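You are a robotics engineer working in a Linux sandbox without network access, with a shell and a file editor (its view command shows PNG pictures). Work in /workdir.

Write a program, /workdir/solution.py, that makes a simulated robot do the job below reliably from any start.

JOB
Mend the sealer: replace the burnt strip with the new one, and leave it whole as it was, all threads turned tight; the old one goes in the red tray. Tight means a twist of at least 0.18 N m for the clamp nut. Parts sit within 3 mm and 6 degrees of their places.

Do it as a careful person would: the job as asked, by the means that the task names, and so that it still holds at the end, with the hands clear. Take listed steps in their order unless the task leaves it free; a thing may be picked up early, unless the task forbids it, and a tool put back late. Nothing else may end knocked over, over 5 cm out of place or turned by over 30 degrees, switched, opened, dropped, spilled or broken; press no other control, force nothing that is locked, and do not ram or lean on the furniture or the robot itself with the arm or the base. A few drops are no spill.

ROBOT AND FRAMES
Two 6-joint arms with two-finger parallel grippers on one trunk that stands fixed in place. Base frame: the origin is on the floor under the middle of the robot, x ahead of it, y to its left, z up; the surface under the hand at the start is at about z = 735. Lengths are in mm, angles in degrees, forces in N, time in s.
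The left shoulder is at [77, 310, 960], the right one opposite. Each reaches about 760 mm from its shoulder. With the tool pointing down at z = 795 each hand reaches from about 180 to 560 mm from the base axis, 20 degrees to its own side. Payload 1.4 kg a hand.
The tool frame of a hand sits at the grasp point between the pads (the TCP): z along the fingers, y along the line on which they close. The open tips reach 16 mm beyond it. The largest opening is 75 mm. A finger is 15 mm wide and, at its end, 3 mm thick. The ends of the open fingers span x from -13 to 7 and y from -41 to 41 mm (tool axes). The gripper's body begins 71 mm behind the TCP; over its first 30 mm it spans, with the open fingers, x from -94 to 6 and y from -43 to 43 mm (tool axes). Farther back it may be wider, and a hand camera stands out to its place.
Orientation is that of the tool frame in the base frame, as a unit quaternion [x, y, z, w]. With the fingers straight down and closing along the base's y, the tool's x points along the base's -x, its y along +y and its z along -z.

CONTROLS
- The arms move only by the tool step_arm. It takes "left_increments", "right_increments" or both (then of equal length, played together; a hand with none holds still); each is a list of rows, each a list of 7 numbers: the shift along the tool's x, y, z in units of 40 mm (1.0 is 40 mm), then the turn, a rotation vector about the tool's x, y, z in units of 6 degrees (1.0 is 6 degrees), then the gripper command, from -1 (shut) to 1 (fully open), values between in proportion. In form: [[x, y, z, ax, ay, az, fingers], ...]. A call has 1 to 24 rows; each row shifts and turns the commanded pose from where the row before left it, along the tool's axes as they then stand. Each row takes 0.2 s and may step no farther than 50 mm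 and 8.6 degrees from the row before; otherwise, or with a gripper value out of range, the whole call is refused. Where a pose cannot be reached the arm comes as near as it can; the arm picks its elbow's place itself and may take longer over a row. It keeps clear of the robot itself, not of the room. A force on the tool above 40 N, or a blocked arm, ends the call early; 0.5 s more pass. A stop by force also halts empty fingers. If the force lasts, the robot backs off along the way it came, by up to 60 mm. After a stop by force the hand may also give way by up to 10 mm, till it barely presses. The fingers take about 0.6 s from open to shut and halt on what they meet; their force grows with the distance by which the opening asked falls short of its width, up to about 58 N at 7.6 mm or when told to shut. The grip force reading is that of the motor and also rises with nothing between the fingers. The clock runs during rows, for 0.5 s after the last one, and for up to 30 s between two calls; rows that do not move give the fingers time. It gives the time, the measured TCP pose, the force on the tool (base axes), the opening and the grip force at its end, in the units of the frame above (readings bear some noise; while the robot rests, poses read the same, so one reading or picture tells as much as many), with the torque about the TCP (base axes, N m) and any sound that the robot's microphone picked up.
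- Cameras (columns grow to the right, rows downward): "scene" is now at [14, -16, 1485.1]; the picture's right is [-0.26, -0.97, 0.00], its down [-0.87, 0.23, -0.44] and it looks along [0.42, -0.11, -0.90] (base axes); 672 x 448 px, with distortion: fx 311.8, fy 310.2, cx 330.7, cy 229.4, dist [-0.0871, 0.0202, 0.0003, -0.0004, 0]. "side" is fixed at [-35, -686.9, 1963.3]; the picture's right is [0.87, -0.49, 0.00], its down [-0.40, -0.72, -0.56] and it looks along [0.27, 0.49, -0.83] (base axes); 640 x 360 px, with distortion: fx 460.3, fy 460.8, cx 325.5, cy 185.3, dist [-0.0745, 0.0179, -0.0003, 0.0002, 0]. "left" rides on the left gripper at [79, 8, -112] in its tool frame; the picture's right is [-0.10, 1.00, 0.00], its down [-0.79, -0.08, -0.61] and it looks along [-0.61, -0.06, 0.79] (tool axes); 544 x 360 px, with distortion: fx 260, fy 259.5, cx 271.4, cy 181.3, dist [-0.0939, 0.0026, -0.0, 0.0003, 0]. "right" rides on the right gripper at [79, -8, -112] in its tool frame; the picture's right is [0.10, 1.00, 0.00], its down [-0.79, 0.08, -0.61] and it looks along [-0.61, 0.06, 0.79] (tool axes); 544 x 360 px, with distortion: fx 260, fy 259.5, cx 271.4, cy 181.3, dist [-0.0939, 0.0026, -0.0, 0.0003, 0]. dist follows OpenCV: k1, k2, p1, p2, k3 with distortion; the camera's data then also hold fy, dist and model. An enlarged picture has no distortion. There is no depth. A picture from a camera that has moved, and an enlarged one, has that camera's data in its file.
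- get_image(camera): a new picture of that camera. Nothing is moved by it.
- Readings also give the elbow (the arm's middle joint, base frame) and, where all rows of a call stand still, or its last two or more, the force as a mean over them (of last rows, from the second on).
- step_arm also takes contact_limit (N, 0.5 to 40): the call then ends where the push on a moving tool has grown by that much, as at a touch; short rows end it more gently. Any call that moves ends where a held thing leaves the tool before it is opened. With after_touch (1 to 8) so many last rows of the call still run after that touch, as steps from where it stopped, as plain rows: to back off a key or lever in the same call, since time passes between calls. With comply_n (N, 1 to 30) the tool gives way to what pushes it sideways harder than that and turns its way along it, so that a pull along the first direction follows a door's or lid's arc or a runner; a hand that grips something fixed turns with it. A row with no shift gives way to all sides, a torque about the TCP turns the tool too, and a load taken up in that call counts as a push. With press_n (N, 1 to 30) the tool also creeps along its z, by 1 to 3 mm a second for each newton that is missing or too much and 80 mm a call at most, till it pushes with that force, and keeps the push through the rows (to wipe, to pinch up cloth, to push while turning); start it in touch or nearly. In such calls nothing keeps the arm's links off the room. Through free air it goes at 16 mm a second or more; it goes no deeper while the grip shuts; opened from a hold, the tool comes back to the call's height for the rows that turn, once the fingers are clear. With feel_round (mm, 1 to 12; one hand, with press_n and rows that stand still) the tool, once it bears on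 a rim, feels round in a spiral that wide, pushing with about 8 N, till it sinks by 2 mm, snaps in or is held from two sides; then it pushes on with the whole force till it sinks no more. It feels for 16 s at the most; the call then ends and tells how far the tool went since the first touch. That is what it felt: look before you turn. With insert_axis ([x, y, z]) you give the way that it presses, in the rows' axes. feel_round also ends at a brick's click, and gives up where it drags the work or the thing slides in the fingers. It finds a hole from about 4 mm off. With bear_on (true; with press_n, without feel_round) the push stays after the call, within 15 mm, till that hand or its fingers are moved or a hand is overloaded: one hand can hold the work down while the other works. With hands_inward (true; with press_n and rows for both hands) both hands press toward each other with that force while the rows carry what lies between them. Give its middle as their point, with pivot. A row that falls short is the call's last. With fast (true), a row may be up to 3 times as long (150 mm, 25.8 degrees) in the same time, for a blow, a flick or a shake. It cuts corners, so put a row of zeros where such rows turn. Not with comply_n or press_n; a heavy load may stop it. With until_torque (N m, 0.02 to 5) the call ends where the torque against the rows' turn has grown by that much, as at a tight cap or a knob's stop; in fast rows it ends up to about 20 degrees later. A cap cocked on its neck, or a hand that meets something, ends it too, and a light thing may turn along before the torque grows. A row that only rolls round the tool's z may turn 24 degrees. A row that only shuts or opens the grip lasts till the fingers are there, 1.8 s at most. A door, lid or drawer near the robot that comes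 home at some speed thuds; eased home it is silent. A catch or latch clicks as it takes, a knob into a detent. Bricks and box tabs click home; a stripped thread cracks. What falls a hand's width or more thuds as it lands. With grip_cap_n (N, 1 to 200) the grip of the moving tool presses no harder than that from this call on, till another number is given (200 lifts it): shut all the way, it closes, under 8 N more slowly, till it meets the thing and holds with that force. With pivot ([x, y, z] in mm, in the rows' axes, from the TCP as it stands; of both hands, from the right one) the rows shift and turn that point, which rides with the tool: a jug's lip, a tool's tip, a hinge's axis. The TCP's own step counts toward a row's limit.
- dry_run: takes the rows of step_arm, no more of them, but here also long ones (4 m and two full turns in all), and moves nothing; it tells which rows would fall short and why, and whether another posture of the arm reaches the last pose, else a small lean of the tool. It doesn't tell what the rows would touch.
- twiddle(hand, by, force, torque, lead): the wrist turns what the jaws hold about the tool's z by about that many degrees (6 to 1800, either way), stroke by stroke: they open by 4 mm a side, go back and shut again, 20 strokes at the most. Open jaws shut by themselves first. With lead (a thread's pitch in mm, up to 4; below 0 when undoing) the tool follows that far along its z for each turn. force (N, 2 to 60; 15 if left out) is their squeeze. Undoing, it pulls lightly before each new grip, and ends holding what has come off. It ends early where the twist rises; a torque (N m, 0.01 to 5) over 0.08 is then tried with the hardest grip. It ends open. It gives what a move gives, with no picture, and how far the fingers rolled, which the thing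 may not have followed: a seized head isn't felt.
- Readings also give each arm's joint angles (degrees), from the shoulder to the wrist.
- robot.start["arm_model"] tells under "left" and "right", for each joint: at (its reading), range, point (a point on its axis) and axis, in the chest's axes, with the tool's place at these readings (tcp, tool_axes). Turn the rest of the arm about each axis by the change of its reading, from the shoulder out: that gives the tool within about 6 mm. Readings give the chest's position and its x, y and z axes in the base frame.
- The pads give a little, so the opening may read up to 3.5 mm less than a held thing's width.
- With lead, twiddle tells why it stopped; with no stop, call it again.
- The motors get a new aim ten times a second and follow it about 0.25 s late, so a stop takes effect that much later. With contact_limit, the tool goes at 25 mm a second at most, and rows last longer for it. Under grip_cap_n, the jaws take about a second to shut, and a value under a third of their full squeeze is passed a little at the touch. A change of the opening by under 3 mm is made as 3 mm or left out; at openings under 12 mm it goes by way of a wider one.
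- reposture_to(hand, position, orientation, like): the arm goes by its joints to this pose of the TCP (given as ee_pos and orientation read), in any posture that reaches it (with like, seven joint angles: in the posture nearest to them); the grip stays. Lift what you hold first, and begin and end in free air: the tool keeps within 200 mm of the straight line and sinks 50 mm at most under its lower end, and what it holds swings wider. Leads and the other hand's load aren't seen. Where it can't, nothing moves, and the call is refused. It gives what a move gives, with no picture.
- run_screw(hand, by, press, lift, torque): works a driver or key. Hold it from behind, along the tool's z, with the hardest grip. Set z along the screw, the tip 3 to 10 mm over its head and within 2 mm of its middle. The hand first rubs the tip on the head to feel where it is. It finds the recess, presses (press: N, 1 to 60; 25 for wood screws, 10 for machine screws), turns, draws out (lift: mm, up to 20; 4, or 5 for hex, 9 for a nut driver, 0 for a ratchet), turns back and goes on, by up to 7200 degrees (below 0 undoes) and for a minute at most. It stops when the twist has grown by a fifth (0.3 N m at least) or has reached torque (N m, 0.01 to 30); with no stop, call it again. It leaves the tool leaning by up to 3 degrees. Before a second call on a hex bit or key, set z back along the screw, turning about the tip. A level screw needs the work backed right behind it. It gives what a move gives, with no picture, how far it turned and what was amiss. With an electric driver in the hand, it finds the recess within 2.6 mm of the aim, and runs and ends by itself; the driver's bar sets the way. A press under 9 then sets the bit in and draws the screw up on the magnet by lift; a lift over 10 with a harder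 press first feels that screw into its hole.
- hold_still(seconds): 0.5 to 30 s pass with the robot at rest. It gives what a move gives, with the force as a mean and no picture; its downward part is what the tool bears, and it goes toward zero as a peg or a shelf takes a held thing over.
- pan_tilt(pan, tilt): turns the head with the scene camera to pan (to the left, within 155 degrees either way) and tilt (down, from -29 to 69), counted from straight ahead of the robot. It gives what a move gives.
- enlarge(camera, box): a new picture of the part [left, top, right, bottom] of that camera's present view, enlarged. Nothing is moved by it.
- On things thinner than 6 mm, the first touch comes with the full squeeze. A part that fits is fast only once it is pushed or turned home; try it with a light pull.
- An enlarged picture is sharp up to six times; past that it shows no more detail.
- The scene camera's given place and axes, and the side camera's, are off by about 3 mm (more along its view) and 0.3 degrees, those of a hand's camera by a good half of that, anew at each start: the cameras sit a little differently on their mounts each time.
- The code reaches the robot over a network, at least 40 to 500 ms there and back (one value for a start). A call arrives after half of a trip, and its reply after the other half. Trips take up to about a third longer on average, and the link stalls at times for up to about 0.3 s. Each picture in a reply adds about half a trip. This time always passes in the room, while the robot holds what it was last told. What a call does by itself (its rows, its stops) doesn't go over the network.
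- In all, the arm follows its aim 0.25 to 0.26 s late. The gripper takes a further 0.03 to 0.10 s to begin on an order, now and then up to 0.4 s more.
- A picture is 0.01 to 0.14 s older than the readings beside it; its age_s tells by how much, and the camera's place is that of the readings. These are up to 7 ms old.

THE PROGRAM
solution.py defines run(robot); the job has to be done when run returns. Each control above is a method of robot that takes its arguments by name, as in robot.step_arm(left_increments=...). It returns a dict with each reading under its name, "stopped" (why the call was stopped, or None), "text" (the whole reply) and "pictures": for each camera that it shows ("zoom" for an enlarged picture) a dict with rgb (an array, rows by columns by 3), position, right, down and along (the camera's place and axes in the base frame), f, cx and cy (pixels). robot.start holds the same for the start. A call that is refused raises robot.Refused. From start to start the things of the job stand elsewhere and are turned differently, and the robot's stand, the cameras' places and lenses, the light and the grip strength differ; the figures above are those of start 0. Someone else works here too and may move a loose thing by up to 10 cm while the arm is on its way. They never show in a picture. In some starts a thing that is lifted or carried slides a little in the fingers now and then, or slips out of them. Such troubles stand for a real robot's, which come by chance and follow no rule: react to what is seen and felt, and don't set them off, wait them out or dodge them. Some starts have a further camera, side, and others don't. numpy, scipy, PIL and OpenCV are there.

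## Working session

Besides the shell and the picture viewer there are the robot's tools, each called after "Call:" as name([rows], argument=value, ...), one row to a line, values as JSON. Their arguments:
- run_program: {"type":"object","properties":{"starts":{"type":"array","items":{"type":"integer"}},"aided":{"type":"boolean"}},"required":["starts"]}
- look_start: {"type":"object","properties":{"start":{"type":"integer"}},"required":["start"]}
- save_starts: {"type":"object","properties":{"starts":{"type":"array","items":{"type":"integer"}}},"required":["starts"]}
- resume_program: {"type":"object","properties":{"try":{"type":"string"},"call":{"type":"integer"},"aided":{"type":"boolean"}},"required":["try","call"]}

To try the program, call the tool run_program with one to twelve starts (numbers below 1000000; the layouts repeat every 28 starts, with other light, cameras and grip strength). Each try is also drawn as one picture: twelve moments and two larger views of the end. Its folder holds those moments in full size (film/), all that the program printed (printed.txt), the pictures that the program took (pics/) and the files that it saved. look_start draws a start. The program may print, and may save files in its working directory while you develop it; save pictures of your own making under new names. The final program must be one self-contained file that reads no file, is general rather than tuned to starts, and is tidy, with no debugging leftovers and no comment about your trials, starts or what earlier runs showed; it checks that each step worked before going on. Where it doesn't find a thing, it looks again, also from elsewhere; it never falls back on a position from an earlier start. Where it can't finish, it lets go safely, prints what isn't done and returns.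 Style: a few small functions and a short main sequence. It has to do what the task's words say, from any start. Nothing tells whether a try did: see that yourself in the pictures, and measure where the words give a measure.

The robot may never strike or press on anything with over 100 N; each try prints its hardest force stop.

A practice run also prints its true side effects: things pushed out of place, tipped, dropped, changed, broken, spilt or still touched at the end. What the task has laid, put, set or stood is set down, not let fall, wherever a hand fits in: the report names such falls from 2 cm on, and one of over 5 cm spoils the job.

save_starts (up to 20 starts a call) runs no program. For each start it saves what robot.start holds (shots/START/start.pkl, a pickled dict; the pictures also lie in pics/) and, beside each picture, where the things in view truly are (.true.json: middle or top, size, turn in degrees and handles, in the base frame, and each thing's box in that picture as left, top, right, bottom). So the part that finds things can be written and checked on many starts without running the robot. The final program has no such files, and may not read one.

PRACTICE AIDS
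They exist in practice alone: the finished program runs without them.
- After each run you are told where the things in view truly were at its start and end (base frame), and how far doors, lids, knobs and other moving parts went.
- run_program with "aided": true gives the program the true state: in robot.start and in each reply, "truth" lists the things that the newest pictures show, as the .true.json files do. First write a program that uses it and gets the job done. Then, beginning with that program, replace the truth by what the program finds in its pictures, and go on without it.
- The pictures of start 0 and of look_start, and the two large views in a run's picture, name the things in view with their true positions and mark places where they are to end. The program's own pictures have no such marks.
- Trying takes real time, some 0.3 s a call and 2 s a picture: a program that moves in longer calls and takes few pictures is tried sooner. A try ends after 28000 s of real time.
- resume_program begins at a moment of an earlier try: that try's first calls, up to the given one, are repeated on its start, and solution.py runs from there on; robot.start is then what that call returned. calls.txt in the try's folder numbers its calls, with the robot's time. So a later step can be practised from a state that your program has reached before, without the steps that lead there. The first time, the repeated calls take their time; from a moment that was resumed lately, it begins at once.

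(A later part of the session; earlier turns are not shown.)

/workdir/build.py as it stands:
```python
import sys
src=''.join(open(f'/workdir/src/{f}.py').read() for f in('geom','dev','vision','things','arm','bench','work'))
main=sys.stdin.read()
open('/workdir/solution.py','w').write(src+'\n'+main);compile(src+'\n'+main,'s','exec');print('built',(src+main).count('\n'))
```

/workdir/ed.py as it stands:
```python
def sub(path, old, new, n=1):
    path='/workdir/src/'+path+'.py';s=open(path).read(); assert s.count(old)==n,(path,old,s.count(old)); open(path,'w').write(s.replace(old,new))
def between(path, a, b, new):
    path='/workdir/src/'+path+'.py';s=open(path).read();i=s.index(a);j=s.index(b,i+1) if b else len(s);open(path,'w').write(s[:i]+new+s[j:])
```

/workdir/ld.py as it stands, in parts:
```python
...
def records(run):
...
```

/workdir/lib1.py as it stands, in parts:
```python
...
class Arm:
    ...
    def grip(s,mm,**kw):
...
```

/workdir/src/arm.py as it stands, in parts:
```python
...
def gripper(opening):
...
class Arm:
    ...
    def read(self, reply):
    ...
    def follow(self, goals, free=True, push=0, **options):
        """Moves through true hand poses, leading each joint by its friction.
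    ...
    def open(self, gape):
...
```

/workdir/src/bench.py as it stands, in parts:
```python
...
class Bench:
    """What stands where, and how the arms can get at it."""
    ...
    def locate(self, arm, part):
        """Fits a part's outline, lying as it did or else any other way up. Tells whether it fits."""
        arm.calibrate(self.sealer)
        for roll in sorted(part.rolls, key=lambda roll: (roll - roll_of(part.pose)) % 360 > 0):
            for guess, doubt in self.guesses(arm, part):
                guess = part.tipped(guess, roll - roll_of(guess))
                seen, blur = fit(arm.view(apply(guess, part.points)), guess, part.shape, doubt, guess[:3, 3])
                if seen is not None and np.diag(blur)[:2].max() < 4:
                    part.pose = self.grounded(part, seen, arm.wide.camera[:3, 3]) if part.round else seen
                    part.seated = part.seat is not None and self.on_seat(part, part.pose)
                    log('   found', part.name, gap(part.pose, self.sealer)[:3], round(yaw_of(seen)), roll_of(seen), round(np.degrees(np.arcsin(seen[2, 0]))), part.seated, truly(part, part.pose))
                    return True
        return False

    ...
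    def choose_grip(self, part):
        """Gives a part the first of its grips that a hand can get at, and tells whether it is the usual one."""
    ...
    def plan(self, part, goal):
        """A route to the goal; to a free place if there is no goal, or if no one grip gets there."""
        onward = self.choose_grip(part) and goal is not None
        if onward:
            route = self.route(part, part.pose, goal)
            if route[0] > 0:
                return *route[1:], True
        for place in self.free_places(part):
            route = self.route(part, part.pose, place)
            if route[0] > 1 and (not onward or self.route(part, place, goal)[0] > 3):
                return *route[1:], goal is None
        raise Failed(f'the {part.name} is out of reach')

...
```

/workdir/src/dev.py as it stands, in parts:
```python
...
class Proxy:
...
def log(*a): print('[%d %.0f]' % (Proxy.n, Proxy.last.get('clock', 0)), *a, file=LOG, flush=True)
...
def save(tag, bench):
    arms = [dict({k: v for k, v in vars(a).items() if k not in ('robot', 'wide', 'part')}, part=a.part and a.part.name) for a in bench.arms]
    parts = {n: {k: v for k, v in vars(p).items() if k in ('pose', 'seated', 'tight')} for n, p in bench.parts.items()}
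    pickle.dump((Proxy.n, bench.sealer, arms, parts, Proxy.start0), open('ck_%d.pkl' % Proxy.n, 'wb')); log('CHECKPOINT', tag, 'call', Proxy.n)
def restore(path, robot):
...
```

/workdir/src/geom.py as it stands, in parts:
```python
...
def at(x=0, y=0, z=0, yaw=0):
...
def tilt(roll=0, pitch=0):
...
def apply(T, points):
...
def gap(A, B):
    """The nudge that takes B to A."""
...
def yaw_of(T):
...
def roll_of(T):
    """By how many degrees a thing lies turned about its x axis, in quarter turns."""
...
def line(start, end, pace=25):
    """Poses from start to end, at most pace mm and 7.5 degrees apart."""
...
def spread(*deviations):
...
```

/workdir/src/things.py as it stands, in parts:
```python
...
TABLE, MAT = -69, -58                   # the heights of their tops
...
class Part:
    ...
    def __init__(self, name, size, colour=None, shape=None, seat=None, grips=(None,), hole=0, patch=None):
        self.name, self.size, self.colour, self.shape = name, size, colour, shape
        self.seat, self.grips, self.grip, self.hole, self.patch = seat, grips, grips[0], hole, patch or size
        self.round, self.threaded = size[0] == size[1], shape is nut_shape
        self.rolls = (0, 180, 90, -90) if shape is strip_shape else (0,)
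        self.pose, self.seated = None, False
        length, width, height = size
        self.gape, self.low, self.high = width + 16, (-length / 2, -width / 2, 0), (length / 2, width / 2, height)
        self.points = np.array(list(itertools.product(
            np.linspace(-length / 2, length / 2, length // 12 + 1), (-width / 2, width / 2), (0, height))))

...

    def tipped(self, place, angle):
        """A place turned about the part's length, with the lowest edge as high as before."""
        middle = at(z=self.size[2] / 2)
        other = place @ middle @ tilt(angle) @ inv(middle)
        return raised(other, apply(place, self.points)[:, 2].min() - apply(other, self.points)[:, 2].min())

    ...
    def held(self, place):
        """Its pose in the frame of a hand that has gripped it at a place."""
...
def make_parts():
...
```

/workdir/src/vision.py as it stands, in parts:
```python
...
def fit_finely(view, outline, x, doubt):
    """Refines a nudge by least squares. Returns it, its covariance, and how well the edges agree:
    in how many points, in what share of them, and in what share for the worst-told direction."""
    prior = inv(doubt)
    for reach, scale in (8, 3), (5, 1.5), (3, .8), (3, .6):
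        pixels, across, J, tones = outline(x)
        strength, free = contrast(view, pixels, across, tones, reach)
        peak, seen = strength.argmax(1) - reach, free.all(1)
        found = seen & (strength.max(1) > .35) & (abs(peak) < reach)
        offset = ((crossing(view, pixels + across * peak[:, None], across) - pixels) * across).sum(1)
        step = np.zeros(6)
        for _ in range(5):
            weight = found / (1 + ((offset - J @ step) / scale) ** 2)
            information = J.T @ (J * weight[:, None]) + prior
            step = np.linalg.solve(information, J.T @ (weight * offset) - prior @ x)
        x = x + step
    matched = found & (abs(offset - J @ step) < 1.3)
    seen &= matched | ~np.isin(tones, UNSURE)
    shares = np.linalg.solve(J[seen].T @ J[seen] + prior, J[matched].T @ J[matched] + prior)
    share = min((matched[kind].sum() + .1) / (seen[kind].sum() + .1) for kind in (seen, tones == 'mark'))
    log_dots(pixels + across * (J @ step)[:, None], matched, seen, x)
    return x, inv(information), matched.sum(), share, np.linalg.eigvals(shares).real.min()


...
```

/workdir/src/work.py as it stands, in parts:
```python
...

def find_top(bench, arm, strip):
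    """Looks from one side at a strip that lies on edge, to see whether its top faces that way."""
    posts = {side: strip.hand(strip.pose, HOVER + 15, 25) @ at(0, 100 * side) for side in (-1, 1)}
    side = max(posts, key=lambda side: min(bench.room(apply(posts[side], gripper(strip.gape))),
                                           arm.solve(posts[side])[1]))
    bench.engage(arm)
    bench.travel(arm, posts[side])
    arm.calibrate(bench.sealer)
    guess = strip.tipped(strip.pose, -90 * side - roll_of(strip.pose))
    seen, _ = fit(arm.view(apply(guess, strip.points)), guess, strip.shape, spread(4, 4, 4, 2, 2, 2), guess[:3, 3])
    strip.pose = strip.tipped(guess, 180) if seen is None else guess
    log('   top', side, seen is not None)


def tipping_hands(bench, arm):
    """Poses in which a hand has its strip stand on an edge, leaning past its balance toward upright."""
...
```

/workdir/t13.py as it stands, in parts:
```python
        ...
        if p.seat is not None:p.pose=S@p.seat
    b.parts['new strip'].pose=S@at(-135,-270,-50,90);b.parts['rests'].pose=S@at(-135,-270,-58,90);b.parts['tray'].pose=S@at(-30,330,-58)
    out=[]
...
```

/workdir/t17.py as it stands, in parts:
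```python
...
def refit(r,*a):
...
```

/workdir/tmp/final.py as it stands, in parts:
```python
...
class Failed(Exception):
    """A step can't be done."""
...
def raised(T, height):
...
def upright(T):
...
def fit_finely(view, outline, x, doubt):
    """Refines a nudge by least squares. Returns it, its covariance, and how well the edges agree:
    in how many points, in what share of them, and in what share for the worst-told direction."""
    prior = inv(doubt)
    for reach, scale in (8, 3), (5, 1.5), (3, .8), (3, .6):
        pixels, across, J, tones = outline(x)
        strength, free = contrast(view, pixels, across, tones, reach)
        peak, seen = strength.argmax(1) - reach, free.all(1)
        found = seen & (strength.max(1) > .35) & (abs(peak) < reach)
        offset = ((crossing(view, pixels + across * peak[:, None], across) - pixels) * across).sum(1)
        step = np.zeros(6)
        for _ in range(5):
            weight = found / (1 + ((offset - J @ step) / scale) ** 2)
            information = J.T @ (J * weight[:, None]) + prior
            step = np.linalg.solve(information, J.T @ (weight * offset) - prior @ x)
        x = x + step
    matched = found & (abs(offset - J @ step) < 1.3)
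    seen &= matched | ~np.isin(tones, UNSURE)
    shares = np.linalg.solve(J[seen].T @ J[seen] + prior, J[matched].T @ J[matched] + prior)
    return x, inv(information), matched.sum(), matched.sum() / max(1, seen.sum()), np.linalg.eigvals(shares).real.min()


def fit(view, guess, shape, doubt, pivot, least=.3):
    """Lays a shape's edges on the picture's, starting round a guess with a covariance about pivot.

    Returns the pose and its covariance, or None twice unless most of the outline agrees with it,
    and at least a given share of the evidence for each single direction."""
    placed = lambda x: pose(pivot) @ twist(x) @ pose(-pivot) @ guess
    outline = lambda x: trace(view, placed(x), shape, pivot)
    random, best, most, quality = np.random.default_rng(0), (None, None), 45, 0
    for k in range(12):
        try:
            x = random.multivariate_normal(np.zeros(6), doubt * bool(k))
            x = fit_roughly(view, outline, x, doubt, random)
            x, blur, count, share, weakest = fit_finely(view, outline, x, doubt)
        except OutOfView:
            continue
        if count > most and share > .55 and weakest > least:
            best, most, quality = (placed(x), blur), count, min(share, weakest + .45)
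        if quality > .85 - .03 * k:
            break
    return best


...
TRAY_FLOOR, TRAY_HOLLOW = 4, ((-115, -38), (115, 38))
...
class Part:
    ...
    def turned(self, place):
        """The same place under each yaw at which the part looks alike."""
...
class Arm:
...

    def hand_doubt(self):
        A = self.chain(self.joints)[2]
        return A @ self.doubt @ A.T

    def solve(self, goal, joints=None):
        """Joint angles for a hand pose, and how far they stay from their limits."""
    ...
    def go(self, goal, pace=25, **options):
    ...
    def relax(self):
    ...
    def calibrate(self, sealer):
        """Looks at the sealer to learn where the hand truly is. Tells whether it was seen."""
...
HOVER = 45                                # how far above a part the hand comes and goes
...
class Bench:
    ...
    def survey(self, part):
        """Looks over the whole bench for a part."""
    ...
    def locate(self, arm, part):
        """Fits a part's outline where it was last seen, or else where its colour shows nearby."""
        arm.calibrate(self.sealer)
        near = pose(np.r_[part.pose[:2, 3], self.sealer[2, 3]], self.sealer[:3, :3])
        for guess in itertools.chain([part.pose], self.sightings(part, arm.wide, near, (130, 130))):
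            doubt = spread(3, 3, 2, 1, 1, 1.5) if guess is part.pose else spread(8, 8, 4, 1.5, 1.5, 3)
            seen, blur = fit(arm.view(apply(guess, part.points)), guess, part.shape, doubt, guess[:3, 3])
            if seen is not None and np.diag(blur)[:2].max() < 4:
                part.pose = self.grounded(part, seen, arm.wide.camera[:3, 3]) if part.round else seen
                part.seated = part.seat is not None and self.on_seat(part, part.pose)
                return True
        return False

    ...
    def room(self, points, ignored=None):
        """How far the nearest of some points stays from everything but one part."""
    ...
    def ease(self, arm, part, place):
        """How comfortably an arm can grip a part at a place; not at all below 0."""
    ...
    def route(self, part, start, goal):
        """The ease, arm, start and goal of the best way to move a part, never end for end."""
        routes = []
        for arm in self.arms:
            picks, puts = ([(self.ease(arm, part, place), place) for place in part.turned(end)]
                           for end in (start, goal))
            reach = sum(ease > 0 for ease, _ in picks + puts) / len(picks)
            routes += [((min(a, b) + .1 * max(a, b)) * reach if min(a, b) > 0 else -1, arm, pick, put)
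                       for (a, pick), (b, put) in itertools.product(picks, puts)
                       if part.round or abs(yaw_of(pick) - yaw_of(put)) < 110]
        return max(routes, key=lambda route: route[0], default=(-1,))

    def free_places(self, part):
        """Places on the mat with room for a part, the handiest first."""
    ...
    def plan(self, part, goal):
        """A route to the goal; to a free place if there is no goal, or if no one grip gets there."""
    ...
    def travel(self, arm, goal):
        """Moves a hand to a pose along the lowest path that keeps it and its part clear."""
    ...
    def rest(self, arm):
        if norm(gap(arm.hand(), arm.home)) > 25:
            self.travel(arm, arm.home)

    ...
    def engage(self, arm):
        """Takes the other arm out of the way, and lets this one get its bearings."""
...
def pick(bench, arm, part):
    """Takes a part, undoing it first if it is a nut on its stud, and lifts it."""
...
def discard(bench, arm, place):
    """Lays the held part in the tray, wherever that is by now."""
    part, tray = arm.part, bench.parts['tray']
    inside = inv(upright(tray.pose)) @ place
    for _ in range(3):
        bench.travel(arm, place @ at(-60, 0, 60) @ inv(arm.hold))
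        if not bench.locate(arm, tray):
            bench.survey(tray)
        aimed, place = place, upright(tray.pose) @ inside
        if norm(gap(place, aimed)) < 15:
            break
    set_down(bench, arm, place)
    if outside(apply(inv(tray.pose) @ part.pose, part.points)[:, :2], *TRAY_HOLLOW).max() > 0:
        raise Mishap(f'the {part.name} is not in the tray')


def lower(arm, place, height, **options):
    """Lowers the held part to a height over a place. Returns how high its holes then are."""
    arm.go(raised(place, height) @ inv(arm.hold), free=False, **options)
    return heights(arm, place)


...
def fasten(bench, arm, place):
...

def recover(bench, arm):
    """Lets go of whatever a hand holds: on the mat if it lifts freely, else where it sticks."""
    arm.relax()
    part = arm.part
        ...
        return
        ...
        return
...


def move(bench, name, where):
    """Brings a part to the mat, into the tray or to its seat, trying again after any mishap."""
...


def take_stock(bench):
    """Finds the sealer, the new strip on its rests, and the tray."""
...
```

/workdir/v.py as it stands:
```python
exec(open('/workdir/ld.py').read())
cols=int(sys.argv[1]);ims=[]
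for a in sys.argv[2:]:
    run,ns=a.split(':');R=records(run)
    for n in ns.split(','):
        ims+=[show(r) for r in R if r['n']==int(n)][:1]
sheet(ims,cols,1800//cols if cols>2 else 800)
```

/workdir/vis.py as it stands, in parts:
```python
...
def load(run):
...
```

```bash
cd /workdir && export OMP_NUM_THREADS=1 && cat > t24.py <<'EOF'
exec(open('/workdir/t17.py').read().split("if __name__")[0])
ff=fit_finely;SH=[]
def fit_finely(*a):
    o=ff(*a);SH.append(o[3]);return o
for run in sorted(glob.glob('../runs/02[13]_*')):
    R=[r for r in records(run.split('/')[-1]) if r['shape']=='strip_shape' and r['good']];out=[]
    for r in R:
        SH.clear();o=refit(r);out.append((max(SH),r['n'],o['good'],r['held']))
    out.sort();print(run[-9:],len(R),[(round(float(s),2),n,g,h) for s,n,g,h in out[:3]])
P=make_parts()['new strip']
for r in [r for r in records('023_start102') if r['n'] in(343,365,366,376)]:
    res=[]
    for roll in (0,180,90,-90):
        for doubt in r['doubt'],spread(10,10,18,9,9,3):
            g=P.tipped(r['guess'],roll);t=time.time();o=refit(dict(r,guess=g,doubt=doubt));res.append('%d:%s %d/%d z%.0f %.1fs'%(roll,'OK' if o['good'] else '--',*o['score'][:2],apply(o['result'],[0,0,5])[2],time.time()-t))
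    print(r['n'],res)
EOF
timeout 570 python3 t24.py
```

```text
21_start1 13 [(0.91, 280, True, True), (0.91, 316, True, True), (0.92, 307, True, True)]
_start102 7 [(0.93, 330, True, True), (0.94, 359, True, True), (0.94, 318, True, False)]
1_start13 19 [(0.83, 386, True, False), (0.83, 322, True, True), (0.88, 343, True, False)]
21_start2 12 [(0.65, 313, True, False), (0.81, 316, True, False), (0.81, 345, True, False)]
1_start21 15 [(0.9, 300, True, True), (0.91, 306, True, True), (0.94, 329, True, True)]
_start215 15 [(0.85, 294, True, True), (0.85, 288, True, True), (0.92, 351, True, True)]
1_start25 15 [(0.91, 297, True, True), (0.91, 303, True, True), (0.91, 322, True, True)]
_start333 13 [(0.79, 310, True, True), (0.87, 304, True, True), (0.92, 333, True, True)]
1_start41 20 [(0.74, 369, True, True), (0.75, 366, True, True), (0.84, 357, True, False)]
_start474 13 [(0.8, 294, True, True), (0.86, 300, True, True), (0.93, 308, True, False)]
1_start58 14 [(0.87, 345, True, True), (0.87, 381, True, True), (0.88, 387, True, False)]
21_start6 19 [(0.79, 368, True, True), (0.85, 374, True, True), (0.86, 344, True, True)]
_start102 11 [(0.88, 301, True, True), (0.91, 308, True, True), (0.91, 332, True, True)]
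_start567 18 [(0.84, 335, True, False), (0.85, 305, True, True), (0.92, 348, True, True)]
_start589 12 [(0.84, 291, True, False), (0.89, 273, True, True), (0.89, 315, True, True)]
_start620 24 [(0.82, 348, True, True), (0.87, 428, True, True), (0.89, 434, True, False)]
_start655 23 [(0.84, 409, True, False), (0.86, 368, True, False), (0.9, 338, True, True)]
_start700 16 [(0.87, 358, True, False), (0.88, 293, True, True), (0.92, 308, True, False)]
_start746 17 [(0.81, 330, True, False), (0.83, 311, True, False), (0.88, 322, True, True)]
_start781 6 [(0.88, 320, True, False), (0.89, 323, True, False), (0.91, 308, True, True)]
_start809 14 [(0.84, 361, True, False), (0.87, 339, True, True), (0.88, 311, True, True)]
_start850 12 [(0.86, 304, True, True), (0.87, 350, True, False), (0.9, 298, True, True)]
_start893 21 [(0.84, 392, True, False), (0.87, 306, True, True), (0.89, 318, True, False)]
_start937 18 [(0.67, 343, True, False), (0.83, 325, True, True), (0.87, 331, True, True)]
343 ['0:OK 329/329 z748 0.1s', '0:OK 329/329 z748 0.5s', '180:OK 246/246 z748 0.0s', '180:OK 246/246 z748 0.4s', '90:-- 163/226 z745 0.4s', '90:-- 200/226 z785 0.4s', '-90:-- 163/226 z745 0.3s', '-90:-- 200/226 z785 0.4s']
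365 ['0:-- 165/329 z753 0.6s', '0:-- 218/329 z707 0.7s', '180:-- 73/176 z746 0.4s', '180:-- 212/246 z707 0.4s', '90:OK 226/226 z753 0.0s', '90:OK 226/226 z754 0.0s', '-90:OK 226/226 z753 0.0s', '-90:OK 226/226 z754 0.0s']
366 ['0:-- 199/329 z763 0.6s', '0:-- 221/329 z707 0.7s', '180:-- 144/246 z740 0.4s', '180:-- 214/246 z707 0.5s', '90:OK 226/226 z753 0.0s', '90:OK 226/226 z754 0.1s', '-90:OK 226/226 z753 0.0s', '-90:OK 226/226 z754 0.1s']
376 ['0:-- 171/329 z755 0.6s', '0:-- 218/329 z706 0.7s', '180:-- 121/246 z746 0.4s', '180:-- 218/246 z706 0.4s', '90:OK 226/226 z753 0.0s', '90:OK 226/226 z754 0.0s', '-90:OK 226/226 z753 0.0s', '-90:OK 226/226 z754 0.0s']
```

```bash
cd /workdir && export OMP_NUM_THREADS=1 && python3 - <<'EOF'
exec(open('ed.py').read())
sub('vision','''    share = min((matched[kind].sum() + .1) / (seen[kind].sum() + .1) for kind in (seen, tones == 'mark'))
''','''    share_of = lambda kind: (matched[kind].sum() + .1) / (seen[kind].sum() + .1)
    share = min(share_of(seen), share_of(tones == 'mark') + .15)
''')
EOF
cat > t25.py <<'EOF'
exec(open('/workdir/ld.py').read())
class Fake:
    def __init__(s,n): s.start=pickle.load(open(f'../shots/{n}/start.pkl','rb'))
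for n,c in ((0,(445,-50)),(1,(395,50)),(2,(495,-50)),(4,(445,-150)),(6,(495,-100)),(7,(395,-150)),(8,(495,0))):
    b=Proxy.bench=Bench(Fake(n));b.sealer=S=at(c[0],c[1],804);P=b.parts
    for k,v in {'left nut':(0,200),'right nut':(0,-200),'left collar':(-60,200),'right collar':(-60,-200),'tray':(-30,330)}.items(): P[k].pose=S@at(*v,MAT)
    P['cover'].pose=S@at(-100,0,MAT,90);P['left rest'].pose=S@at(-135,-220,MAT,90);P['right rest'].pose=S@at(-135,-320,MAT,90)
    strip=P['burnt strip'];out=[]
    for arm in b.arms:
        for roll in 90,-90,180:
            arm.part=strip;arm.hold=strip.held(tilt(roll));arm.hand=lambda:at(yaw=-80*arm.sign);t=time.time()
            h=next(tipping_hands(b,arm),None)
            out.append('%s%d:'%(arm.side[0],roll)+('NONE' if h is None else '(%d,%d,y%d) low%.0f'%(*gap(h@arm.hold,S)[:2].round(),round(yaw_of(h)),apply(h,gripper(20))[:,2].min()-746))+' %.0fs'%(time.time()-t))
    print(c,' '.join(out))
EOF
timeout 570 python3 t25.py; python3 v.py 2 021_start2:313 023_start937:343
```

```text
(445, -50) l90:NONE 1s l-90:NONE 1s l180:NONE 1s r90:(57,-280,y75) low-2 0s r-90:(-2,-303,y-15) low-2 1s r180:(76,-300,y72) low-3 0s
(395, 50) l90:(-22,-337,y15) low-2 1s l-90:(-42,-337,y-135) low-2 1s l180:NONE 1s r90:(57,-280,y75) low-2 0s r-90:(-2,-303,y-15) low-2 1s r180:(-2,-304,y-12) low-3 1s
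(495, -50) l90:NONE 1s l-90:NONE 1s l180:NONE 1s r90:(57,-280,y75) low-2 0s r-90:(-2,-303,y-15) low-2 1s r180:(56,-300,y72) low-3 0s
(445, -150) l90:NONE 1s l-90:NONE 1s l180:NONE 1s r90:(57,-280,y75) low-2 0s r-90:(-2,-303,y-15) low-2 1s r180:(56,-300,y72) low-3 0s
(495, -100) l90:NONE 1s l-90:NONE 1s l180:NONE 1s r90:(57,-280,y75) low-2 0s r-90:(-2,-303,y-15) low-2 1s r180:(56,-300,y72) low-3 0s
(395, -150) l90:NONE 1s l-90:NONE 1s l180:NONE 1s r90:(17,-318,y45) low-2 0s r-90:(-2,-303,y-15) low-2 1s r180:(76,-300,y72) low-3 0s
(495, 0) l90:NONE 1s l-90:NONE 1s l180:NONE 1s r90:(57,-280,y75) low-2 0s r-90:(-2,-303,y-15) low-2 1s r180:(56,-300,y72) low-3 0s
```

View /workdir/tmp/a.png

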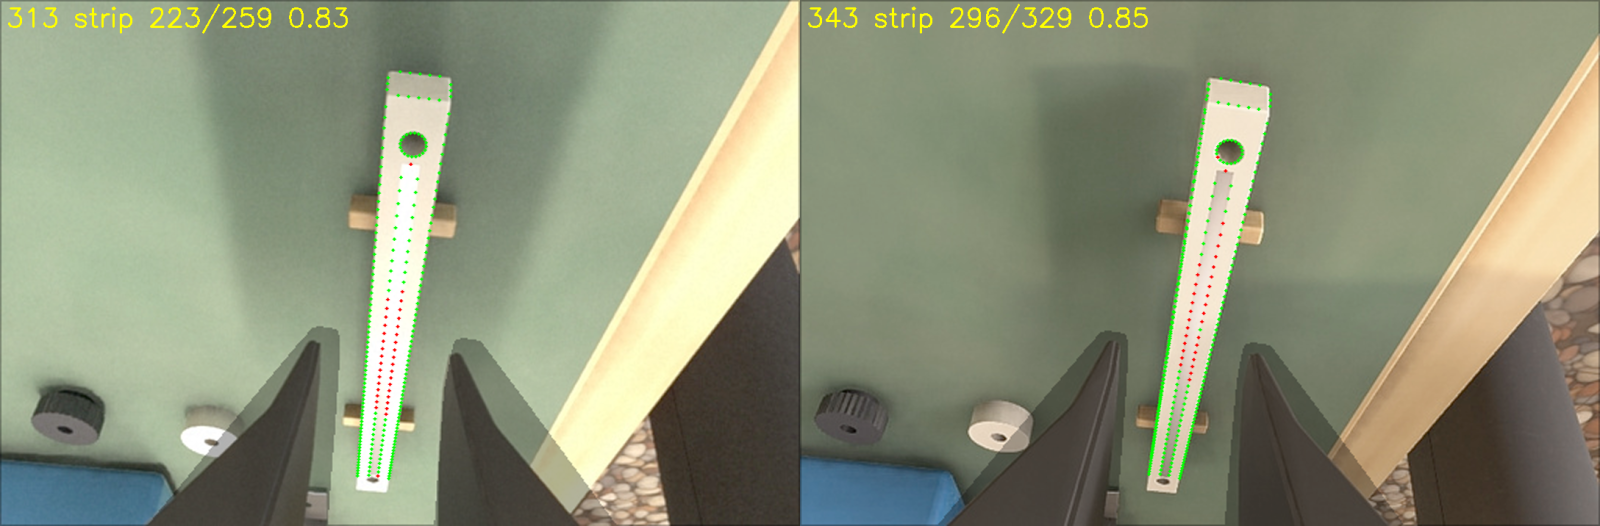

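```bash
cd /workdir && export OMP_NUM_THREADS=1 && python3 - <<'EOF'
exec(open('ed.py').read())
sub('vision','''    share_of = lambda kind: (matched[kind].sum() + .1) / (seen[kind].sum() + .1)
    share = min(share_of(seen), share_of(tones == 'mark') + .15)
''','''    share, marks = ((matched[kind].sum() + .1) / (seen[kind].sum() + .1) for kind in (seen, tones == 'mark'))
''')
sub('vision',"matched.sum(), share, np.linalg.eigvals(shares).real.min()","matched.sum(), share, np.linalg.eigvals(shares).real.min(), marks")
sub('vision','''    """Refines a nudge by least squares. Returns it, its covariance, and how well the edges agree:
    in how many points, in what share of them, and in what share for the worst-told direction."""''','''    """Refines a nudge by least squares. Returns it, its covariance, and how well the edges agree: in
    how many points, and in what share of all, of those for the worst-told direction, and of the marks."""''')
sub('vision',"def fit(view, guess, shape, doubt, pivot, least=.3):","def fit(view, guess, shape, doubt, pivot, least=.3, marked=False):")
sub('vision','''    and at least a given share of the evidence for each single direction."""''','''    at least a given share of the evidence for each single direction, and if asked its marks."""''')
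sub('vision',"x, blur, count, share, weakest = fit_finely","x, blur, count, share, weakest, marks = fit_finely")
sub('vision',"count > most and share > .55 and weakest > least","count > most and share > .55 and weakest > least and marks >= .4 * marked",2)
sub('things',"""        self.rolls = (0, 180, 90, -90) if shape is strip_shape else (0,)
        self.pose, self.seated = None, False
""","""        self.pose, self.seated, self.upset = None, False, False
""")
sub('things',"""    def tipped(self""","""    def rolls(self):
        \"\"\"The ways up in which it may lie, the last known first.\"\"\"
        others = (0, 180, 90, -90) if self.upset and self.shape is strip_shape else (0,)
        return sorted(others, key=lambda roll: (roll - roll_of(self.pose)) % 360 > 0)

    def tipped(self""")
sub('bench',"for roll in sorted(part.rolls, key=lambda roll: (roll - roll_of(part.pose)) % 360 > 0):","for roll in part.rolls():")
sub('bench',"""                seen, blur = fit(arm.view(apply(guess, part.points)), guess, part.shape, doubt, guess[:3, 3])
""","""                view = arm.view(apply(guess, part.points))
                seen, blur = fit(view, guess, part.shape, doubt, guess[:3, 3], marked=part.upset)
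""")
sub('bench',"""        routes = []
        for arm in self.arms:""","""        routes, goal = [], part.tipped(goal, roll_of(start))
        for arm in self.arms:""")
sub('bench',"""        return max(routes, key=lambda route: route[0], default=(-1,))
""","""        ease, arm, pick, put = max(routes, key=lambda route: route[0], default=(-1, None, start, goal))
        return ease, arm, pick, part.tipped(put, roll_of(pick) - roll_of(put))
""")
sub('bench',"""        if norm(gap(arm.hand(), arm.home)) > 25:
""","""        if not arm.resting():
""")
sub('arm',"""    def hand_doubt(self):""","""    def resting(self):
        return norm(gap(self.hand(), self.home)) < 25

    def hand_doubt(self):""")
sub('work',"place @ at(-60, 0, 60) @ inv(arm.hold)","raised(place @ at(-60), 60) @ inv(arm.hold)")
between('work','def find_top(','def lower(','''def find_top(bench, strip):
    """Looks from one side at a strip that lies on edge, to see whether its top faces that way."""
    post = lambda place, side: strip.hand(place, HOVER + 15, 25) @ at(0, 100 * side)
    merit = lambda arm, *way: min(bench.room(apply(post(*way), gripper(arm.gape))), arm.solve(post(*way))[1])
    arm, place, side = max(itertools.product(bench.arms, strip.turned(strip.pose), (-1, 1)),
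                           key=lambda choice: merit(*choice))
    bench.engage(arm)
    bench.travel(arm, post(place, side))
    arm.calibrate(bench.sealer)
    guess = strip.tipped(place, -90 * side - roll_of(place))
    view = arm.view(apply(guess, strip.points))
    seen, _ = fit(view, guess, strip.shape, spread(4, 4, 4, 2, 2, 2), guess[:3, 3], marked=True)
    strip.pose = strip.tipped(guess, 180) if seen is None else guess
    log('   top', arm.side, side, seen is not None)


def tipping_route(bench, strip):
    """An arm, start and goal that stand a strip on an edge, leaning past its balance toward upright."""
    picks = [(arm, start) for arm in bench.arms for start in strip.turned(strip.pose)
             if bench.ease(arm, strip, start) > 3]
    for spot, (arm, start) in itertools.product(bench.free_places(strip, range(0, 180, 30)), picks):
        angles = {90: [42], -90: [-42]}.get(roll_of(start), [117, -117])
        for place, angle in itertools.product(strip.turned(spot), angles):
            hand = strip.tipped(place, angle) @ inv(strip.held(start))
            if (abs(yaw_of(place) - yaw_of(start)) < 150 and bench.room(apply(hand, gripper(20)), strip) > 12 and
                    min(arm.solve(raised(hand, z))[1] for z in (0, HOVER)) > 12):
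                return arm, start, strip.tipped(place, angle)
    return None


def tip_over(bench, arm, place):
    """Stands the held strip on its edge, and lets it sink from the fingers onto its next face."""
    hand = place @ inv(arm.hold)
    log('   tip at', gap(hand, bench.sealer)[:3], round(yaw_of(hand)), hand[:3, 2])
    bench.travel(arm, raised(hand, HOVER))
    arm.calibrate(bench.sealer)
    arm.go(raised(hand, 12), pace=12)
    arm.go(raised(hand, -3), pace=4, free=False)
    log('   tipped', gap(arm.hand(), hand), arm.force)
    arm.relax()
    arm.open(arm.opening + 7)
    arm.go(arm.hand() @ at(-10, 0, 30), pace=5, free=False)
    arm.go(raised(arm.hand(), HOVER), pace=12)


def turn_up(bench, strip):
    """Turns a strip that is not upright by one face, or brings it to where a hand can do that."""
    bench.choose_grip(strip)
    if roll_of(strip.pose) % 180:
        find_top(bench, strip)
    route = tipping_route(bench, strip)
    arm, strip.pose, place = route or bench.plan(strip, None)[:3]
    log('TURN', arm.side, gap(strip.pose, bench.sealer)[:2], round(yaw_of(strip.pose)), roll_of(strip.pose), bool(route), strip.grip[0, 3])
    pick(bench, arm, strip)
    (tip_over if route else set_down)(bench, arm, place)


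''')
sub('work','def recover(bench, arm):','def let_go(bench, arm):')
between('work','def move(bench','def take_stock','''def advance(bench, part, where):
    """Takes a part one stage toward the mat, the tray or its seat. Tells whether it has arrived."""
    if part.pose is None:
        bench.survey(part)
    if where == 'seat' and roll_of(part.pose):
        turn_up(bench, part)
        return False
    goal, finish = {'mat': (None, set_down), 'seat': (bench.sealer @ part.seat, fasten),
                    'tray': (raised(upright(bench.parts['tray'].pose), TRAY_FLOOR), discard)}[where]
    arm, part.pose, place, final = bench.plan(part, goal)
    log('MOVE', part.name, where, arm.side, gap(part.pose, bench.sealer)[:2], round(yaw_of(part.pose)), roll_of(part.pose), gap(place, bench.sealer)[:2], round(yaw_of(place)), final, part.grip[0, 3])
    pick(bench, arm, part)
    save('picked', bench)
    (finish if final else set_down)(bench, arm, place)
    return final


def move(bench, name, where):
    """Brings a part to where it belongs, freeing the hands and trying again after any mishap."""
    part, busy = bench.parts[name], []
    for _ in range(15):
        try:
            while busy:
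                let_go(bench, busy[0])
                busy.pop(0)
            if advance(bench, part, where):
                save('moved ' + name, bench)
                return
        except Mishap as mishap:
            log('MISHAP', mishap)
            part.seated, part.upset = False, True
            busy = [arm for arm in bench.arms if arm.part or not arm.resting()]
    raise Failed(f'the {name} could not be brought to its place')


''')
sub('work',"                recover(bench, arm)\n            bench.rest","                let_go(bench, arm)\n            bench.rest")
sub('dev',"('pose', 'seated', 'tight')","('pose', 'seated', 'upset', 'grip')")
EOF
python3 final.py tmp/final.py; sed -i "s/b.parts\['rests'\].pose=S@at(-135,-270,-58,90)/b.parts['left rest'].pose=S@at(-135,-220,-58,90);b.parts['right rest'].pose=S@at(-135,-320,-58,90)/" t13.py; timeout 500 python3 t13.py | cut -c1-30,150-500
python3 build.py <<'EOF'
def run(robot):
    robot=Proxy(robot);bench=restore('/workdir/runs/023_start102/ck_352.pkl',robot);arm=bench.arms[1];part=arm.part
    try:
        try: fasten(bench,arm,bench.sealer@part.seat)
        except Mishap as m:
            log('MISHAP',m); part.upset=True; let_go(bench,arm)
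        move(bench,'new strip','seat')
    except Exception:
        import traceback; log('CRASH', traceback.format_exc())
EOF
```

```text
unused arg overview points
dev left: ['MAT_TINT = np.array([-.12, -.22])  # log(red / green) and log(blue / green) of the green mat', '        """Looks at the sealer to learn where the hand truly is. Tells whether it was seen."""']
lines 1275 longest 115
0 [445.0, -50.0] 3 s rn:R 0>0  c:R 90>90 @-100,0 e14/14 | bs:L -90>0 e13/17 | ns:R 90>90 e6/14 | c:R 90>90 e14/14 | rc:R 0>90 e16/14 | lc:L 0>-90 e16/14 | ln:L 0>0 e16/15 | rn:R 0>0 e16/16
1 [395.0, 50.0] 2 s rn:R 0>0 @c:L -90>-90 @-100,0 e14/14 | bs:L -90>0 e14/17 | ns:R 90>90 e15/13 | c:L -90>-90 e14/14 | rc:R 0>90 e16/14 | lc:L 0>-90 e16/14 | ln:L 0>0 e16/16 | rn:R 0>0 e16/15
2 [495.0, -50.0] 3 s rn:R 0>0  c:R 90>90 @-100,0 e14/14 | bs:R 90>90 @-160,0 e14/14 | bs:L -90>0 e13/17 | ns:R 90>90 e9/14 | c:R 90>90 e14/14 | rc:R 0>90 e16/14 | lc:L 0>-90 e16/14 | ln:L 0>0 e16/15 | rn:R 0>0 e16/16
3 [445.0, 0.0] 3 s rn:R 0>0 @0:L -90>-90 @-100,0 e14/14 | bs:L -90>0 e13/17 | ns:R 90>90 e15/13 | c:L -90>-90 e14/14 | rc:R 0>90 e16/14 | lc:L 0>-90 e16/14 | ln:L 0>0 e16/15 | rn:R 0>0 e16/15
4 [445.0, -150.0] 4 s rn:R 0>0 c:R 90>90 @-100,0 e15/15 | bs:R 90>90 @-160,0 e15/15 | bs:L -90>0 e12/16 | ns:R -90>-80 @-180,-80 e16/0 | ns:R 100>90 e15/15 | c:R 90>90 e15/15 | rc:R 0>90 e17/15 | lc:L 0>-90 e15/13 | ln:L 0>0 e15/14 | rn:R 0>0 e17/17
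6 [495.0, -100.0] 6 s rn:R 0>0 c:R 90>90 @-100,0 e14/14 | bs:R 90>90 @-160,0 e14/14 | bs:L -90>0 e13/16 | ns:R -90>-100 @40,-280 e16/16 | ns:R 80>90 e16/14 | c:R 90>90 e14/14 | rc:R 0>90 e17/15 | lc:L 0>-90 e15/13 | ln:L 0>0 e15/15 | rn:R 0>0 e17/16
7 [395.0, -150.0] 4 s rn:R 0>0 c:R 90>90 @-100,0 e15/15 | bs:L -90>0 e11/16 | ns:R -90>-100 @40,-280 e16/16 | ns:R 80>90 e6/15 | c:R 90>90 e15/15 | rc:R 0>90 e17/15 | lc:L 0>-90 e15/13 | ln:L 0>0 e15/14 | rn:R 0>0 e17/17
8 [495.0, 0.0] 3 s rn:R 0>0 @0:L -90>-90 @-100,0 e14/14 | bs:L -90>0 e13/17 | ns:R 90>90 e15/13 | c:L -90>-90 e14/14 | rc:R 0>90 e16/14 | lc:L 0>-90 e16/14 | ln:L 0>0 e16/15 | rn:R 0>0 e16/15
built 1370
```

Call:
resume_program(try="023_start102", call=352, aided=true)

```text
start 102: the program ran to its end; ended at 814 s after 128 calls; force stops 0; side effects: none; picture: runs/025_start102/film.png
truly, at the start (base frame, mm): new strip middle [260.0, -420.0, 759.0], turned -90.0 degrees; strip cover middle [395.0, -150.0, 811.0], turned -90.0 degrees; clamp collar middle [395.0, -30.0, 813.0], turned -90.0 degrees; clamp collar middle [395.0, -270.0, 813.0], turned -90.0 degrees; clamp nut middle [395.0, -30.0, 826.0], turned -90.0 degrees; clamp nut middle [395.0, -270.0, 826.0], turned -90.0 degrees; red tray top [365.0, 180.0, 750.0], turned -90.0 degrees; bag sealer middle [412.0, -150.0, 810.0], turned -90.0 degrees; green work board middle [345.0, -150.0, 744.0], turned -90.0 degrees; scrap tray middle [365.0, 180.0, 759.0], turned -90.0 degrees; sealer leaflet middle [620.0, -150.0, 868.0], turned -90.0 degrees
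truly, at the end (base frame, mm): new strip middle [395.0, -150.0, 809.0], turned -90.0 degrees; strip cover middle [296.0, -151.0, 753.0], turned -90.0 degrees; clamp collar middle [335.0, 50.0, 751.0], turned 5.0 degrees; clamp collar middle [336.0, -350.0, 751.0], turned 8.0 degrees; clamp nut middle [395.0, 52.0, 753.0], turned -64.0 degrees; clamp nut middle [395.0, -350.0, 753.0], turned -13.0 degrees; burnt strip middle [366.0, 179.0, 755.0], turned 0.0 degrees; red tray top [365.0, 180.0, 750.0], turned -90.0 degrees; bag sealer middle [412.0, -150.0, 810.0], turned -90.0 degrees; green work board middle [345.0, -150.0, 744.0], turned -90.0 degrees; sealer leaflet middle [620.0, -150.0, 868.0], turned -90.0 degrees; scrap tray middle [365.0, 180.0, 759.0], turned -90.0 degrees
```

```bash
cd /workdir && grep -vE "settle|look|sealer_shape" runs/$(ls runs | tail -1)/log.txt | cut -c1-190 | head -70
```

```text
[353 636] STOP stopped in row 4 (right hand): the held thing left the tool; the commanded pose is now the measured one ['clock: 635.5', "right joints allow a turn about the tool's z of: [230
[354 637] MISHAP the right arm was stopped on its way: stopped in row 4 (right hand): the held thing left the tool; the commanded pose is now the measured one
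[361 645]    search new strip [(array([  32.08, -325.99,   80.  ]), 0.6), (array([  68.03, -119.98,  128.  ]), 0.19)]
[361 645]    surveyed new strip [  32.08 -325.99  -58.      0.      0.     80.  ] ERR [-4. -3.  0.] yaw 1.0 TRUE [  36. -323.  -58.] yaw -101.0 tilt 0
[361 645] MOVE new strip seat right [  32.08 -325.99] -100 0 [  40.08 -299.99] -100 False -30.0
[365 655]    found new strip [  38.44 -323.2   -58.84] -101 0 0 False ERR [ 2.2  -0.15 -0.84] yaw 0.2 TRUE [  36. -323.  -58.] yaw -101.0 tilt 0
[368 659]    found new strip [  37.95 -323.83  -58.65] -101 0 0 False ERR [ 1.81 -0.79 -0.65] yaw 0.2 TRUE [  36. -323.  -58.] yaw -101.0 tilt 0
[373 667]    squeeze 13.0
[374 669]    pull [-1.42 -0.   42.02] [ 0.3  0.6 -2.3] 13.0
[375 669]    hold [-0.31  0.26  0.13  0.4   0.52  0.12] ERR [ 1.69 -0.65 -1.57] yaw 0.4 TRUE [  34. -323.  -16.] yaw -101.0 tilt 0
[375 669] CHECKPOINT picked call 375
[378 671]    hold [-0.44  0.27  0.09  0.53  0.71  0.11] ERR [ 3.28 -2.12 -2.02] yaw -0.2 TRUE [  38. -300.  -11.] yaw -100.0 tilt 1
[380 676]    down [-4.11 -0.   -1.72  0.17  0.8   0.03] [-4.5  0.6  3. ]
[386 680]    found new strip [  35.26 -300.73  -58.55] -100 0 0 False ERR [ 1.25 -0.73 -0.56] yaw -0.3 TRUE [  34. -300.  -58.] yaw -100.0 tilt 0
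[386 680] MOVE new strip seat right [  35.26 -300.73] 80 0 [0. 0.] 90 True -30.0
[391 690]    found new strip [  34.02 -300.12  -59.46] 80 0 0 False ERR [ 0.   -0.14 -1.46] yaw -0.2 TRUE [  34. -300.  -58.] yaw -100.0 tilt 0
[394 693]    found new strip [  34.39 -300.51  -59.59] 80 0 0 False ERR [ 0.37 -0.53 -1.59] yaw -0.3 TRUE [  34. -300.  -58.] yaw -100.0 tilt 0
[401 703]    squeeze 13.3
[402 706]    pull [-2.28  1.25 43.51] [-2.8  0.9 -2.1] 13.3
[403 706]    hold [-1.35  0.49  0.64  1.1   1.56 -0.34] ERR [-0.14 -0.28 -2.54] yaw 0.5 TRUE [  31. -299.  -15.] yaw -101.0 tilt 0
[403 706] CHECKPOINT picked call 403
[406 711]    hold [-1.28  0.49  0.43  1.33  1.6  -0.3 ] ERR [-0.82  0.01 -2.37] yaw 0.1 TRUE [-4.  1. 47.] yaw -90.0 tilt 1
[409 714]    hold [-1.15  0.46  0.61  1.21  1.26 -0.35] ERR [-0.36  1.21 -2.33] yaw 0.1 TRUE [ 1. -2. 24.] yaw -90.0 tilt 1
[415 719]    hold [-1.26  0.45  0.55  1.25  1.49 -0.27] ERR [-0.15  0.42 -2.04] yaw 0.1 TRUE [ 0.  0. 15.] yaw -90.0 tilt 1
[415 719] ALIGNED new strip 2 [-0.16  0.4  12.96 -0.26  0.07  0.15]
[415 719] CHECKPOINT aligned call 415
[417 722]    hold [-1.25  0.46  0.55  1.19  2.05 -0.25] ERR [-0.91  0.45 -3.18] yaw 0.1 TRUE [ 2.  0. 10.] yaw -90.0 tilt 1
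[417 722]    holes [ 0.39 -1.29  8.04  0.37 -0.92  5.61] [-0.1  0.9  3.8]
[417 722]    wiggle 2
[420 734]    hold [-1.24  0.41  0.99  1.08  2.63 -0.16] ERR [-0.28  0.99 -2.12] yaw 0.3 TRUE [ 2. -1.  9.] yaw -90.0 tilt 1
[420 734]    holes [-0.07 -2.13  8.11 -0.09 -1.38  5.66] [-3.2  0.4  2.5]
[420 734]    wiggle 3.5
[423 745]    hold [-1.2   0.33  1.33  0.89  2.93 -0.13] ERR [-0.83  1.01 -1.71] yaw 0.3 TRUE [ 4. -2.  9.] yaw -90.0 tilt 1
[423 745]    holes [-1.02 -3.64  7.86 -1.03 -2.82  6.73] [-2.5 -0.5  2.3]
[426 747]    hold [-1.34  0.35  1.35  0.96  3.06 -0.09] ERR [-0.55  0.34 -1.28] yaw -0.1 TRUE [ 2. -2. 21.] yaw -90.0 tilt 1
[432 752]    hold [-1.35  0.36  1.41  0.92  3.04 -0.07] ERR [ 0.05  0.73 -1.26] yaw 0.1 TRUE [ 0.  0. 23.] yaw -90.0 tilt 1
[438 757]    hold [-1.27  0.37  1.23  0.87  3.09 -0.07] ERR [ 0.25  0.51 -1.48] yaw 0.1 TRUE [-1. -1. 13.] yaw -90.0 tilt 1
[441 759]    hold [-1.3   0.37  1.29  0.87  3.1  -0.07] ERR [-0.56  0.84 -1.34] yaw 0.1 TRUE [ 0. -1. 14.] yaw -90.0 tilt 1
[441 759] ALIGNED new strip 3 [-0.55 -0.16 12.66  0.01 -0.03  0.1 ]
[441 759] CHECKPOINT aligned call 441
[443 762]    hold [-1.27  0.4   1.22  1.01  3.76 -0.1 ] ERR [-0.56  1.2  -2.28] yaw 0.0 TRUE [ 2. -1.  9.] yaw -90.0 tilt 1
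[443 762]    holes [ 0.15 -1.48  7.65  0.14 -1.44  5.79] [-0.5  0.3  4.8]
[443 762]    wiggle 2
[446 774]    hold [-1.32  0.38  1.17  1.04  4.24 -0.09] ERR [-0.53  0.95 -2.38] yaw 0.1 TRUE [ 3. -2.  9.] yaw -90.0 tilt 1
[446 774]    holes [-1.11 -2.64  7.68 -1.12 -2.32  5.55] [-6.8 -0.3  2.4]
[446 774]    wiggle 3.5
[449 785]    hold [-1.24  0.39  1.41  1.1   4.49 -0.1 ] ERR [-0.29  0.95 -1.96] yaw 0.3 TRUE [ 3. -2.  9.] yaw -90.0 tilt 2
[449 785]    holes [-1.09 -3.18  7.71 -1.1  -2.36  6.37] [-5.1  0.7  1.7]
[452 787]    hold [-1.28  0.36  1.54  1.14  4.44 -0.11] ERR [-0.22  1.07 -1.28] yaw 0.1 TRUE [ 3. -3. 23.] yaw -90.0 tilt 1
[458 792]    hold [-1.22  0.38  1.48  1.09  4.42 -0.1 ] ERR [-0.52  1.3  -1.23] yaw 0.2 TRUE [ 0. -1. 22.] yaw -90.0 tilt 1
[464 797]    hold [-1.39  0.4   1.37  1.    4.74 -0.04] ERR [-0.24  0.39 -1.28] yaw 0.0 TRUE [-1.  0. 14.] yaw -90.0 tilt 1
[470 802]    hold [-1.25  0.36  1.48  1.09  4.51 -0.1 ] ERR [-0.45  1.29 -0.78] yaw -0.1 TRUE [ 0. -1. 14.] yaw -90.0 tilt 1
[470 802] ALIGNED new strip 3 [-0.46  0.3  13.22  0.17  0.18 -0.1 ]
[470 802] CHECKPOINT aligned call 470
[472 806]    hold [-1.31  0.38  1.25  0.98  4.79 -0.04] ERR [-0.56  1.29 -1.98] yaw 0.1 TRUE [ 0. -1.  5.] yaw -90.0 tilt 1
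[472 806]    holes [0.28 0.4  3.07 0.28 0.68 2.97] [-0.2 -0.1  0.4]
[474 808]    hold [-1.35  0.39  1.21  0.97  5.03 -0.05] ERR [-0.39  0.46 -2.47] yaw 0.1 TRUE [0. 0. 1.] yaw -90.0 tilt 1
[474 808]    holes [ 0.44  0.24 -1.06  0.43  0.54 -1.89] [-2.3 -0.4  2.1]
[474 808] INSERTED new strip 2
[480 813]    found new strip [-0.23  0.99 -0.9 ] 90 0 0 True ERR [-0.2   0.98 -0.9 ] yaw -0.0 TRUE [0. 0. 0.] yaw -90.0 tilt 0
[480 813] CHECKPOINT moved new strip call 480
```

```bash
cd /workdir && python3 - <<'EOF'
exec(open('ed.py').read())
sub('bench','''        for place in self.free_places(part):
            route = self.route(part, part.pose, place)
            if route[0] > 1 and (not onward or self.route(part, place, goal)[0] > 3):
                return *route[1:], goal is None
''','''        for least in 3, 0:
            for place in self.free_places(part):
                route = self.route(part, part.pose, place)
                if route[0] > least and (not onward or self.route(part, place, goal)[0] > least):
                    return *route[1:], goal is None
''')
EOF
cat > drops.txt <<'EOF'
def run(robot):
    robot=Proxy(robot);bench=restore('/workdir/runs/RUN/ck_CALL.pkl',robot);arm=[a for a in bench.arms if a.part][0];part=arm.part
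    rng=np.random.default_rng(SEED);S=bench.sealer;where=WHERE;g=globals();todo=list(PLAN);start=arm.hand()
    def drop(bench,arm,place):
        f,roll=todo.pop(0)
        goal=raised(place,HOVER+(15 if where=='tray' else 0))@inv(arm.hold)
        a=start if arm.solve(start)[1]>5 else goal
        way=[raised(T,max(0,max(a[2,3],goal[2,3])-T[2,3])) for T in line(a,goal,25)];k=int(f*(len(way)-1));way=[T@tilt(roll) for T in way]
        bench.travel(arm,way[max(0,k-2)]);arm.part=None
        orig=robot.step_arm
        def step(**kw):
            rows=kw[arm.side+'_increments']
            for r in rows[-2:]: r[6]=-.1
            return orig(**kw)
        robot.step_arm=step;arm.follow(way[max(0,k-2):k+2]);del robot.step_arm
        arm.gape=34;part.upset=True;log('DROPPED',f,roll);let_go(bench,arm)
    g['fasten']=g['discard']=drop
    try:
        drop(bench,arm,S@part.seat if where=='seat' else raised(upright(bench.parts['tray'].pose),4))
        while todo: move(bench,part.name,where)
    except Exception:
        import traceback; log('CRASH', traceback.format_exc()[-400:])
EOF
cat > mkdrops.sh <<'EOF'
sed "s/RUN/$1/;s/CALL/$2/;s/SEED/1/;s/WHERE/'$3'/;s/PLAN/$4/" drops.txt | python3 build.py
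EOF
cat > dlog.sh <<'EOF'
grep -vE "settle|look|sealer_shape|squeeze|pull|CHECKPOINT|search|STOP.*held thing|  down|FIT" runs/${1:-$(ls runs | tail -1)}/log.txt | sed 's/  */ /g' | cut -c1-170
EOF
bash mkdrops.sh 023_start781 327 seat "[(.15,0),(.2,50),(.3,0),(.45,0),(.6,0),(.75,0),(.9,0),(0,0)]"
```

```text
built 1384
```

Call:
resume_program(try="023_start781", call=327, aided=true)

```text
start 781: the program ran to its end; ended at 720 s after 152 calls; force stops 0; side effects: none; picture: runs/026_start781/film.png
truly, at the start (base frame, mm): new strip middle [360.0, -320.0, 759.0], turned -90.0 degrees; strip cover middle [495.0, -50.0, 811.0], turned -90.0 degrees; clamp collar middle [495.0, 70.0, 813.0], turned -90.0 degrees; clamp collar middle [495.0, -170.0, 813.0], turned -90.0 degrees; clamp nut middle [495.0, 70.0, 826.0], turned -90.0 degrees; clamp nut middle [495.0, -170.0, 826.0], turned -90.0 degrees; red tray top [465.0, 280.0, 750.0], turned -90.0 degrees; scrap tray middle [465.0, 280.0, 759.0], turned -90.0 degrees; green work board middle [445.0, -50.0, 744.0], turned -90.0 degrees; bag sealer middle [512.0, -50.0, 810.0], turned -90.0 degrees
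truly, at the end (base frame, mm): new strip middle [586.0, -344.0, 751.0], turned -88.0 degrees; strip cover middle [396.0, -52.0, 753.0], turned -90.0 degrees; clamp collar middle [435.0, 149.0, 751.0], turned 0.0 degrees; clamp collar middle [435.0, -248.0, 751.0], turned -180.0 degrees; clamp nut middle [494.0, 151.0, 753.0], turned 0.0 degrees; clamp nut middle [496.0, -252.0, 753.0], turned 165.0 degrees; burnt strip middle [464.0, 282.0, 755.0], turned 0.0 degrees; red tray top [465.0, 280.0, 750.0], turned -90.0 degrees; scrap tray middle [465.0, 280.0, 759.0], turned -90.0 degrees
```

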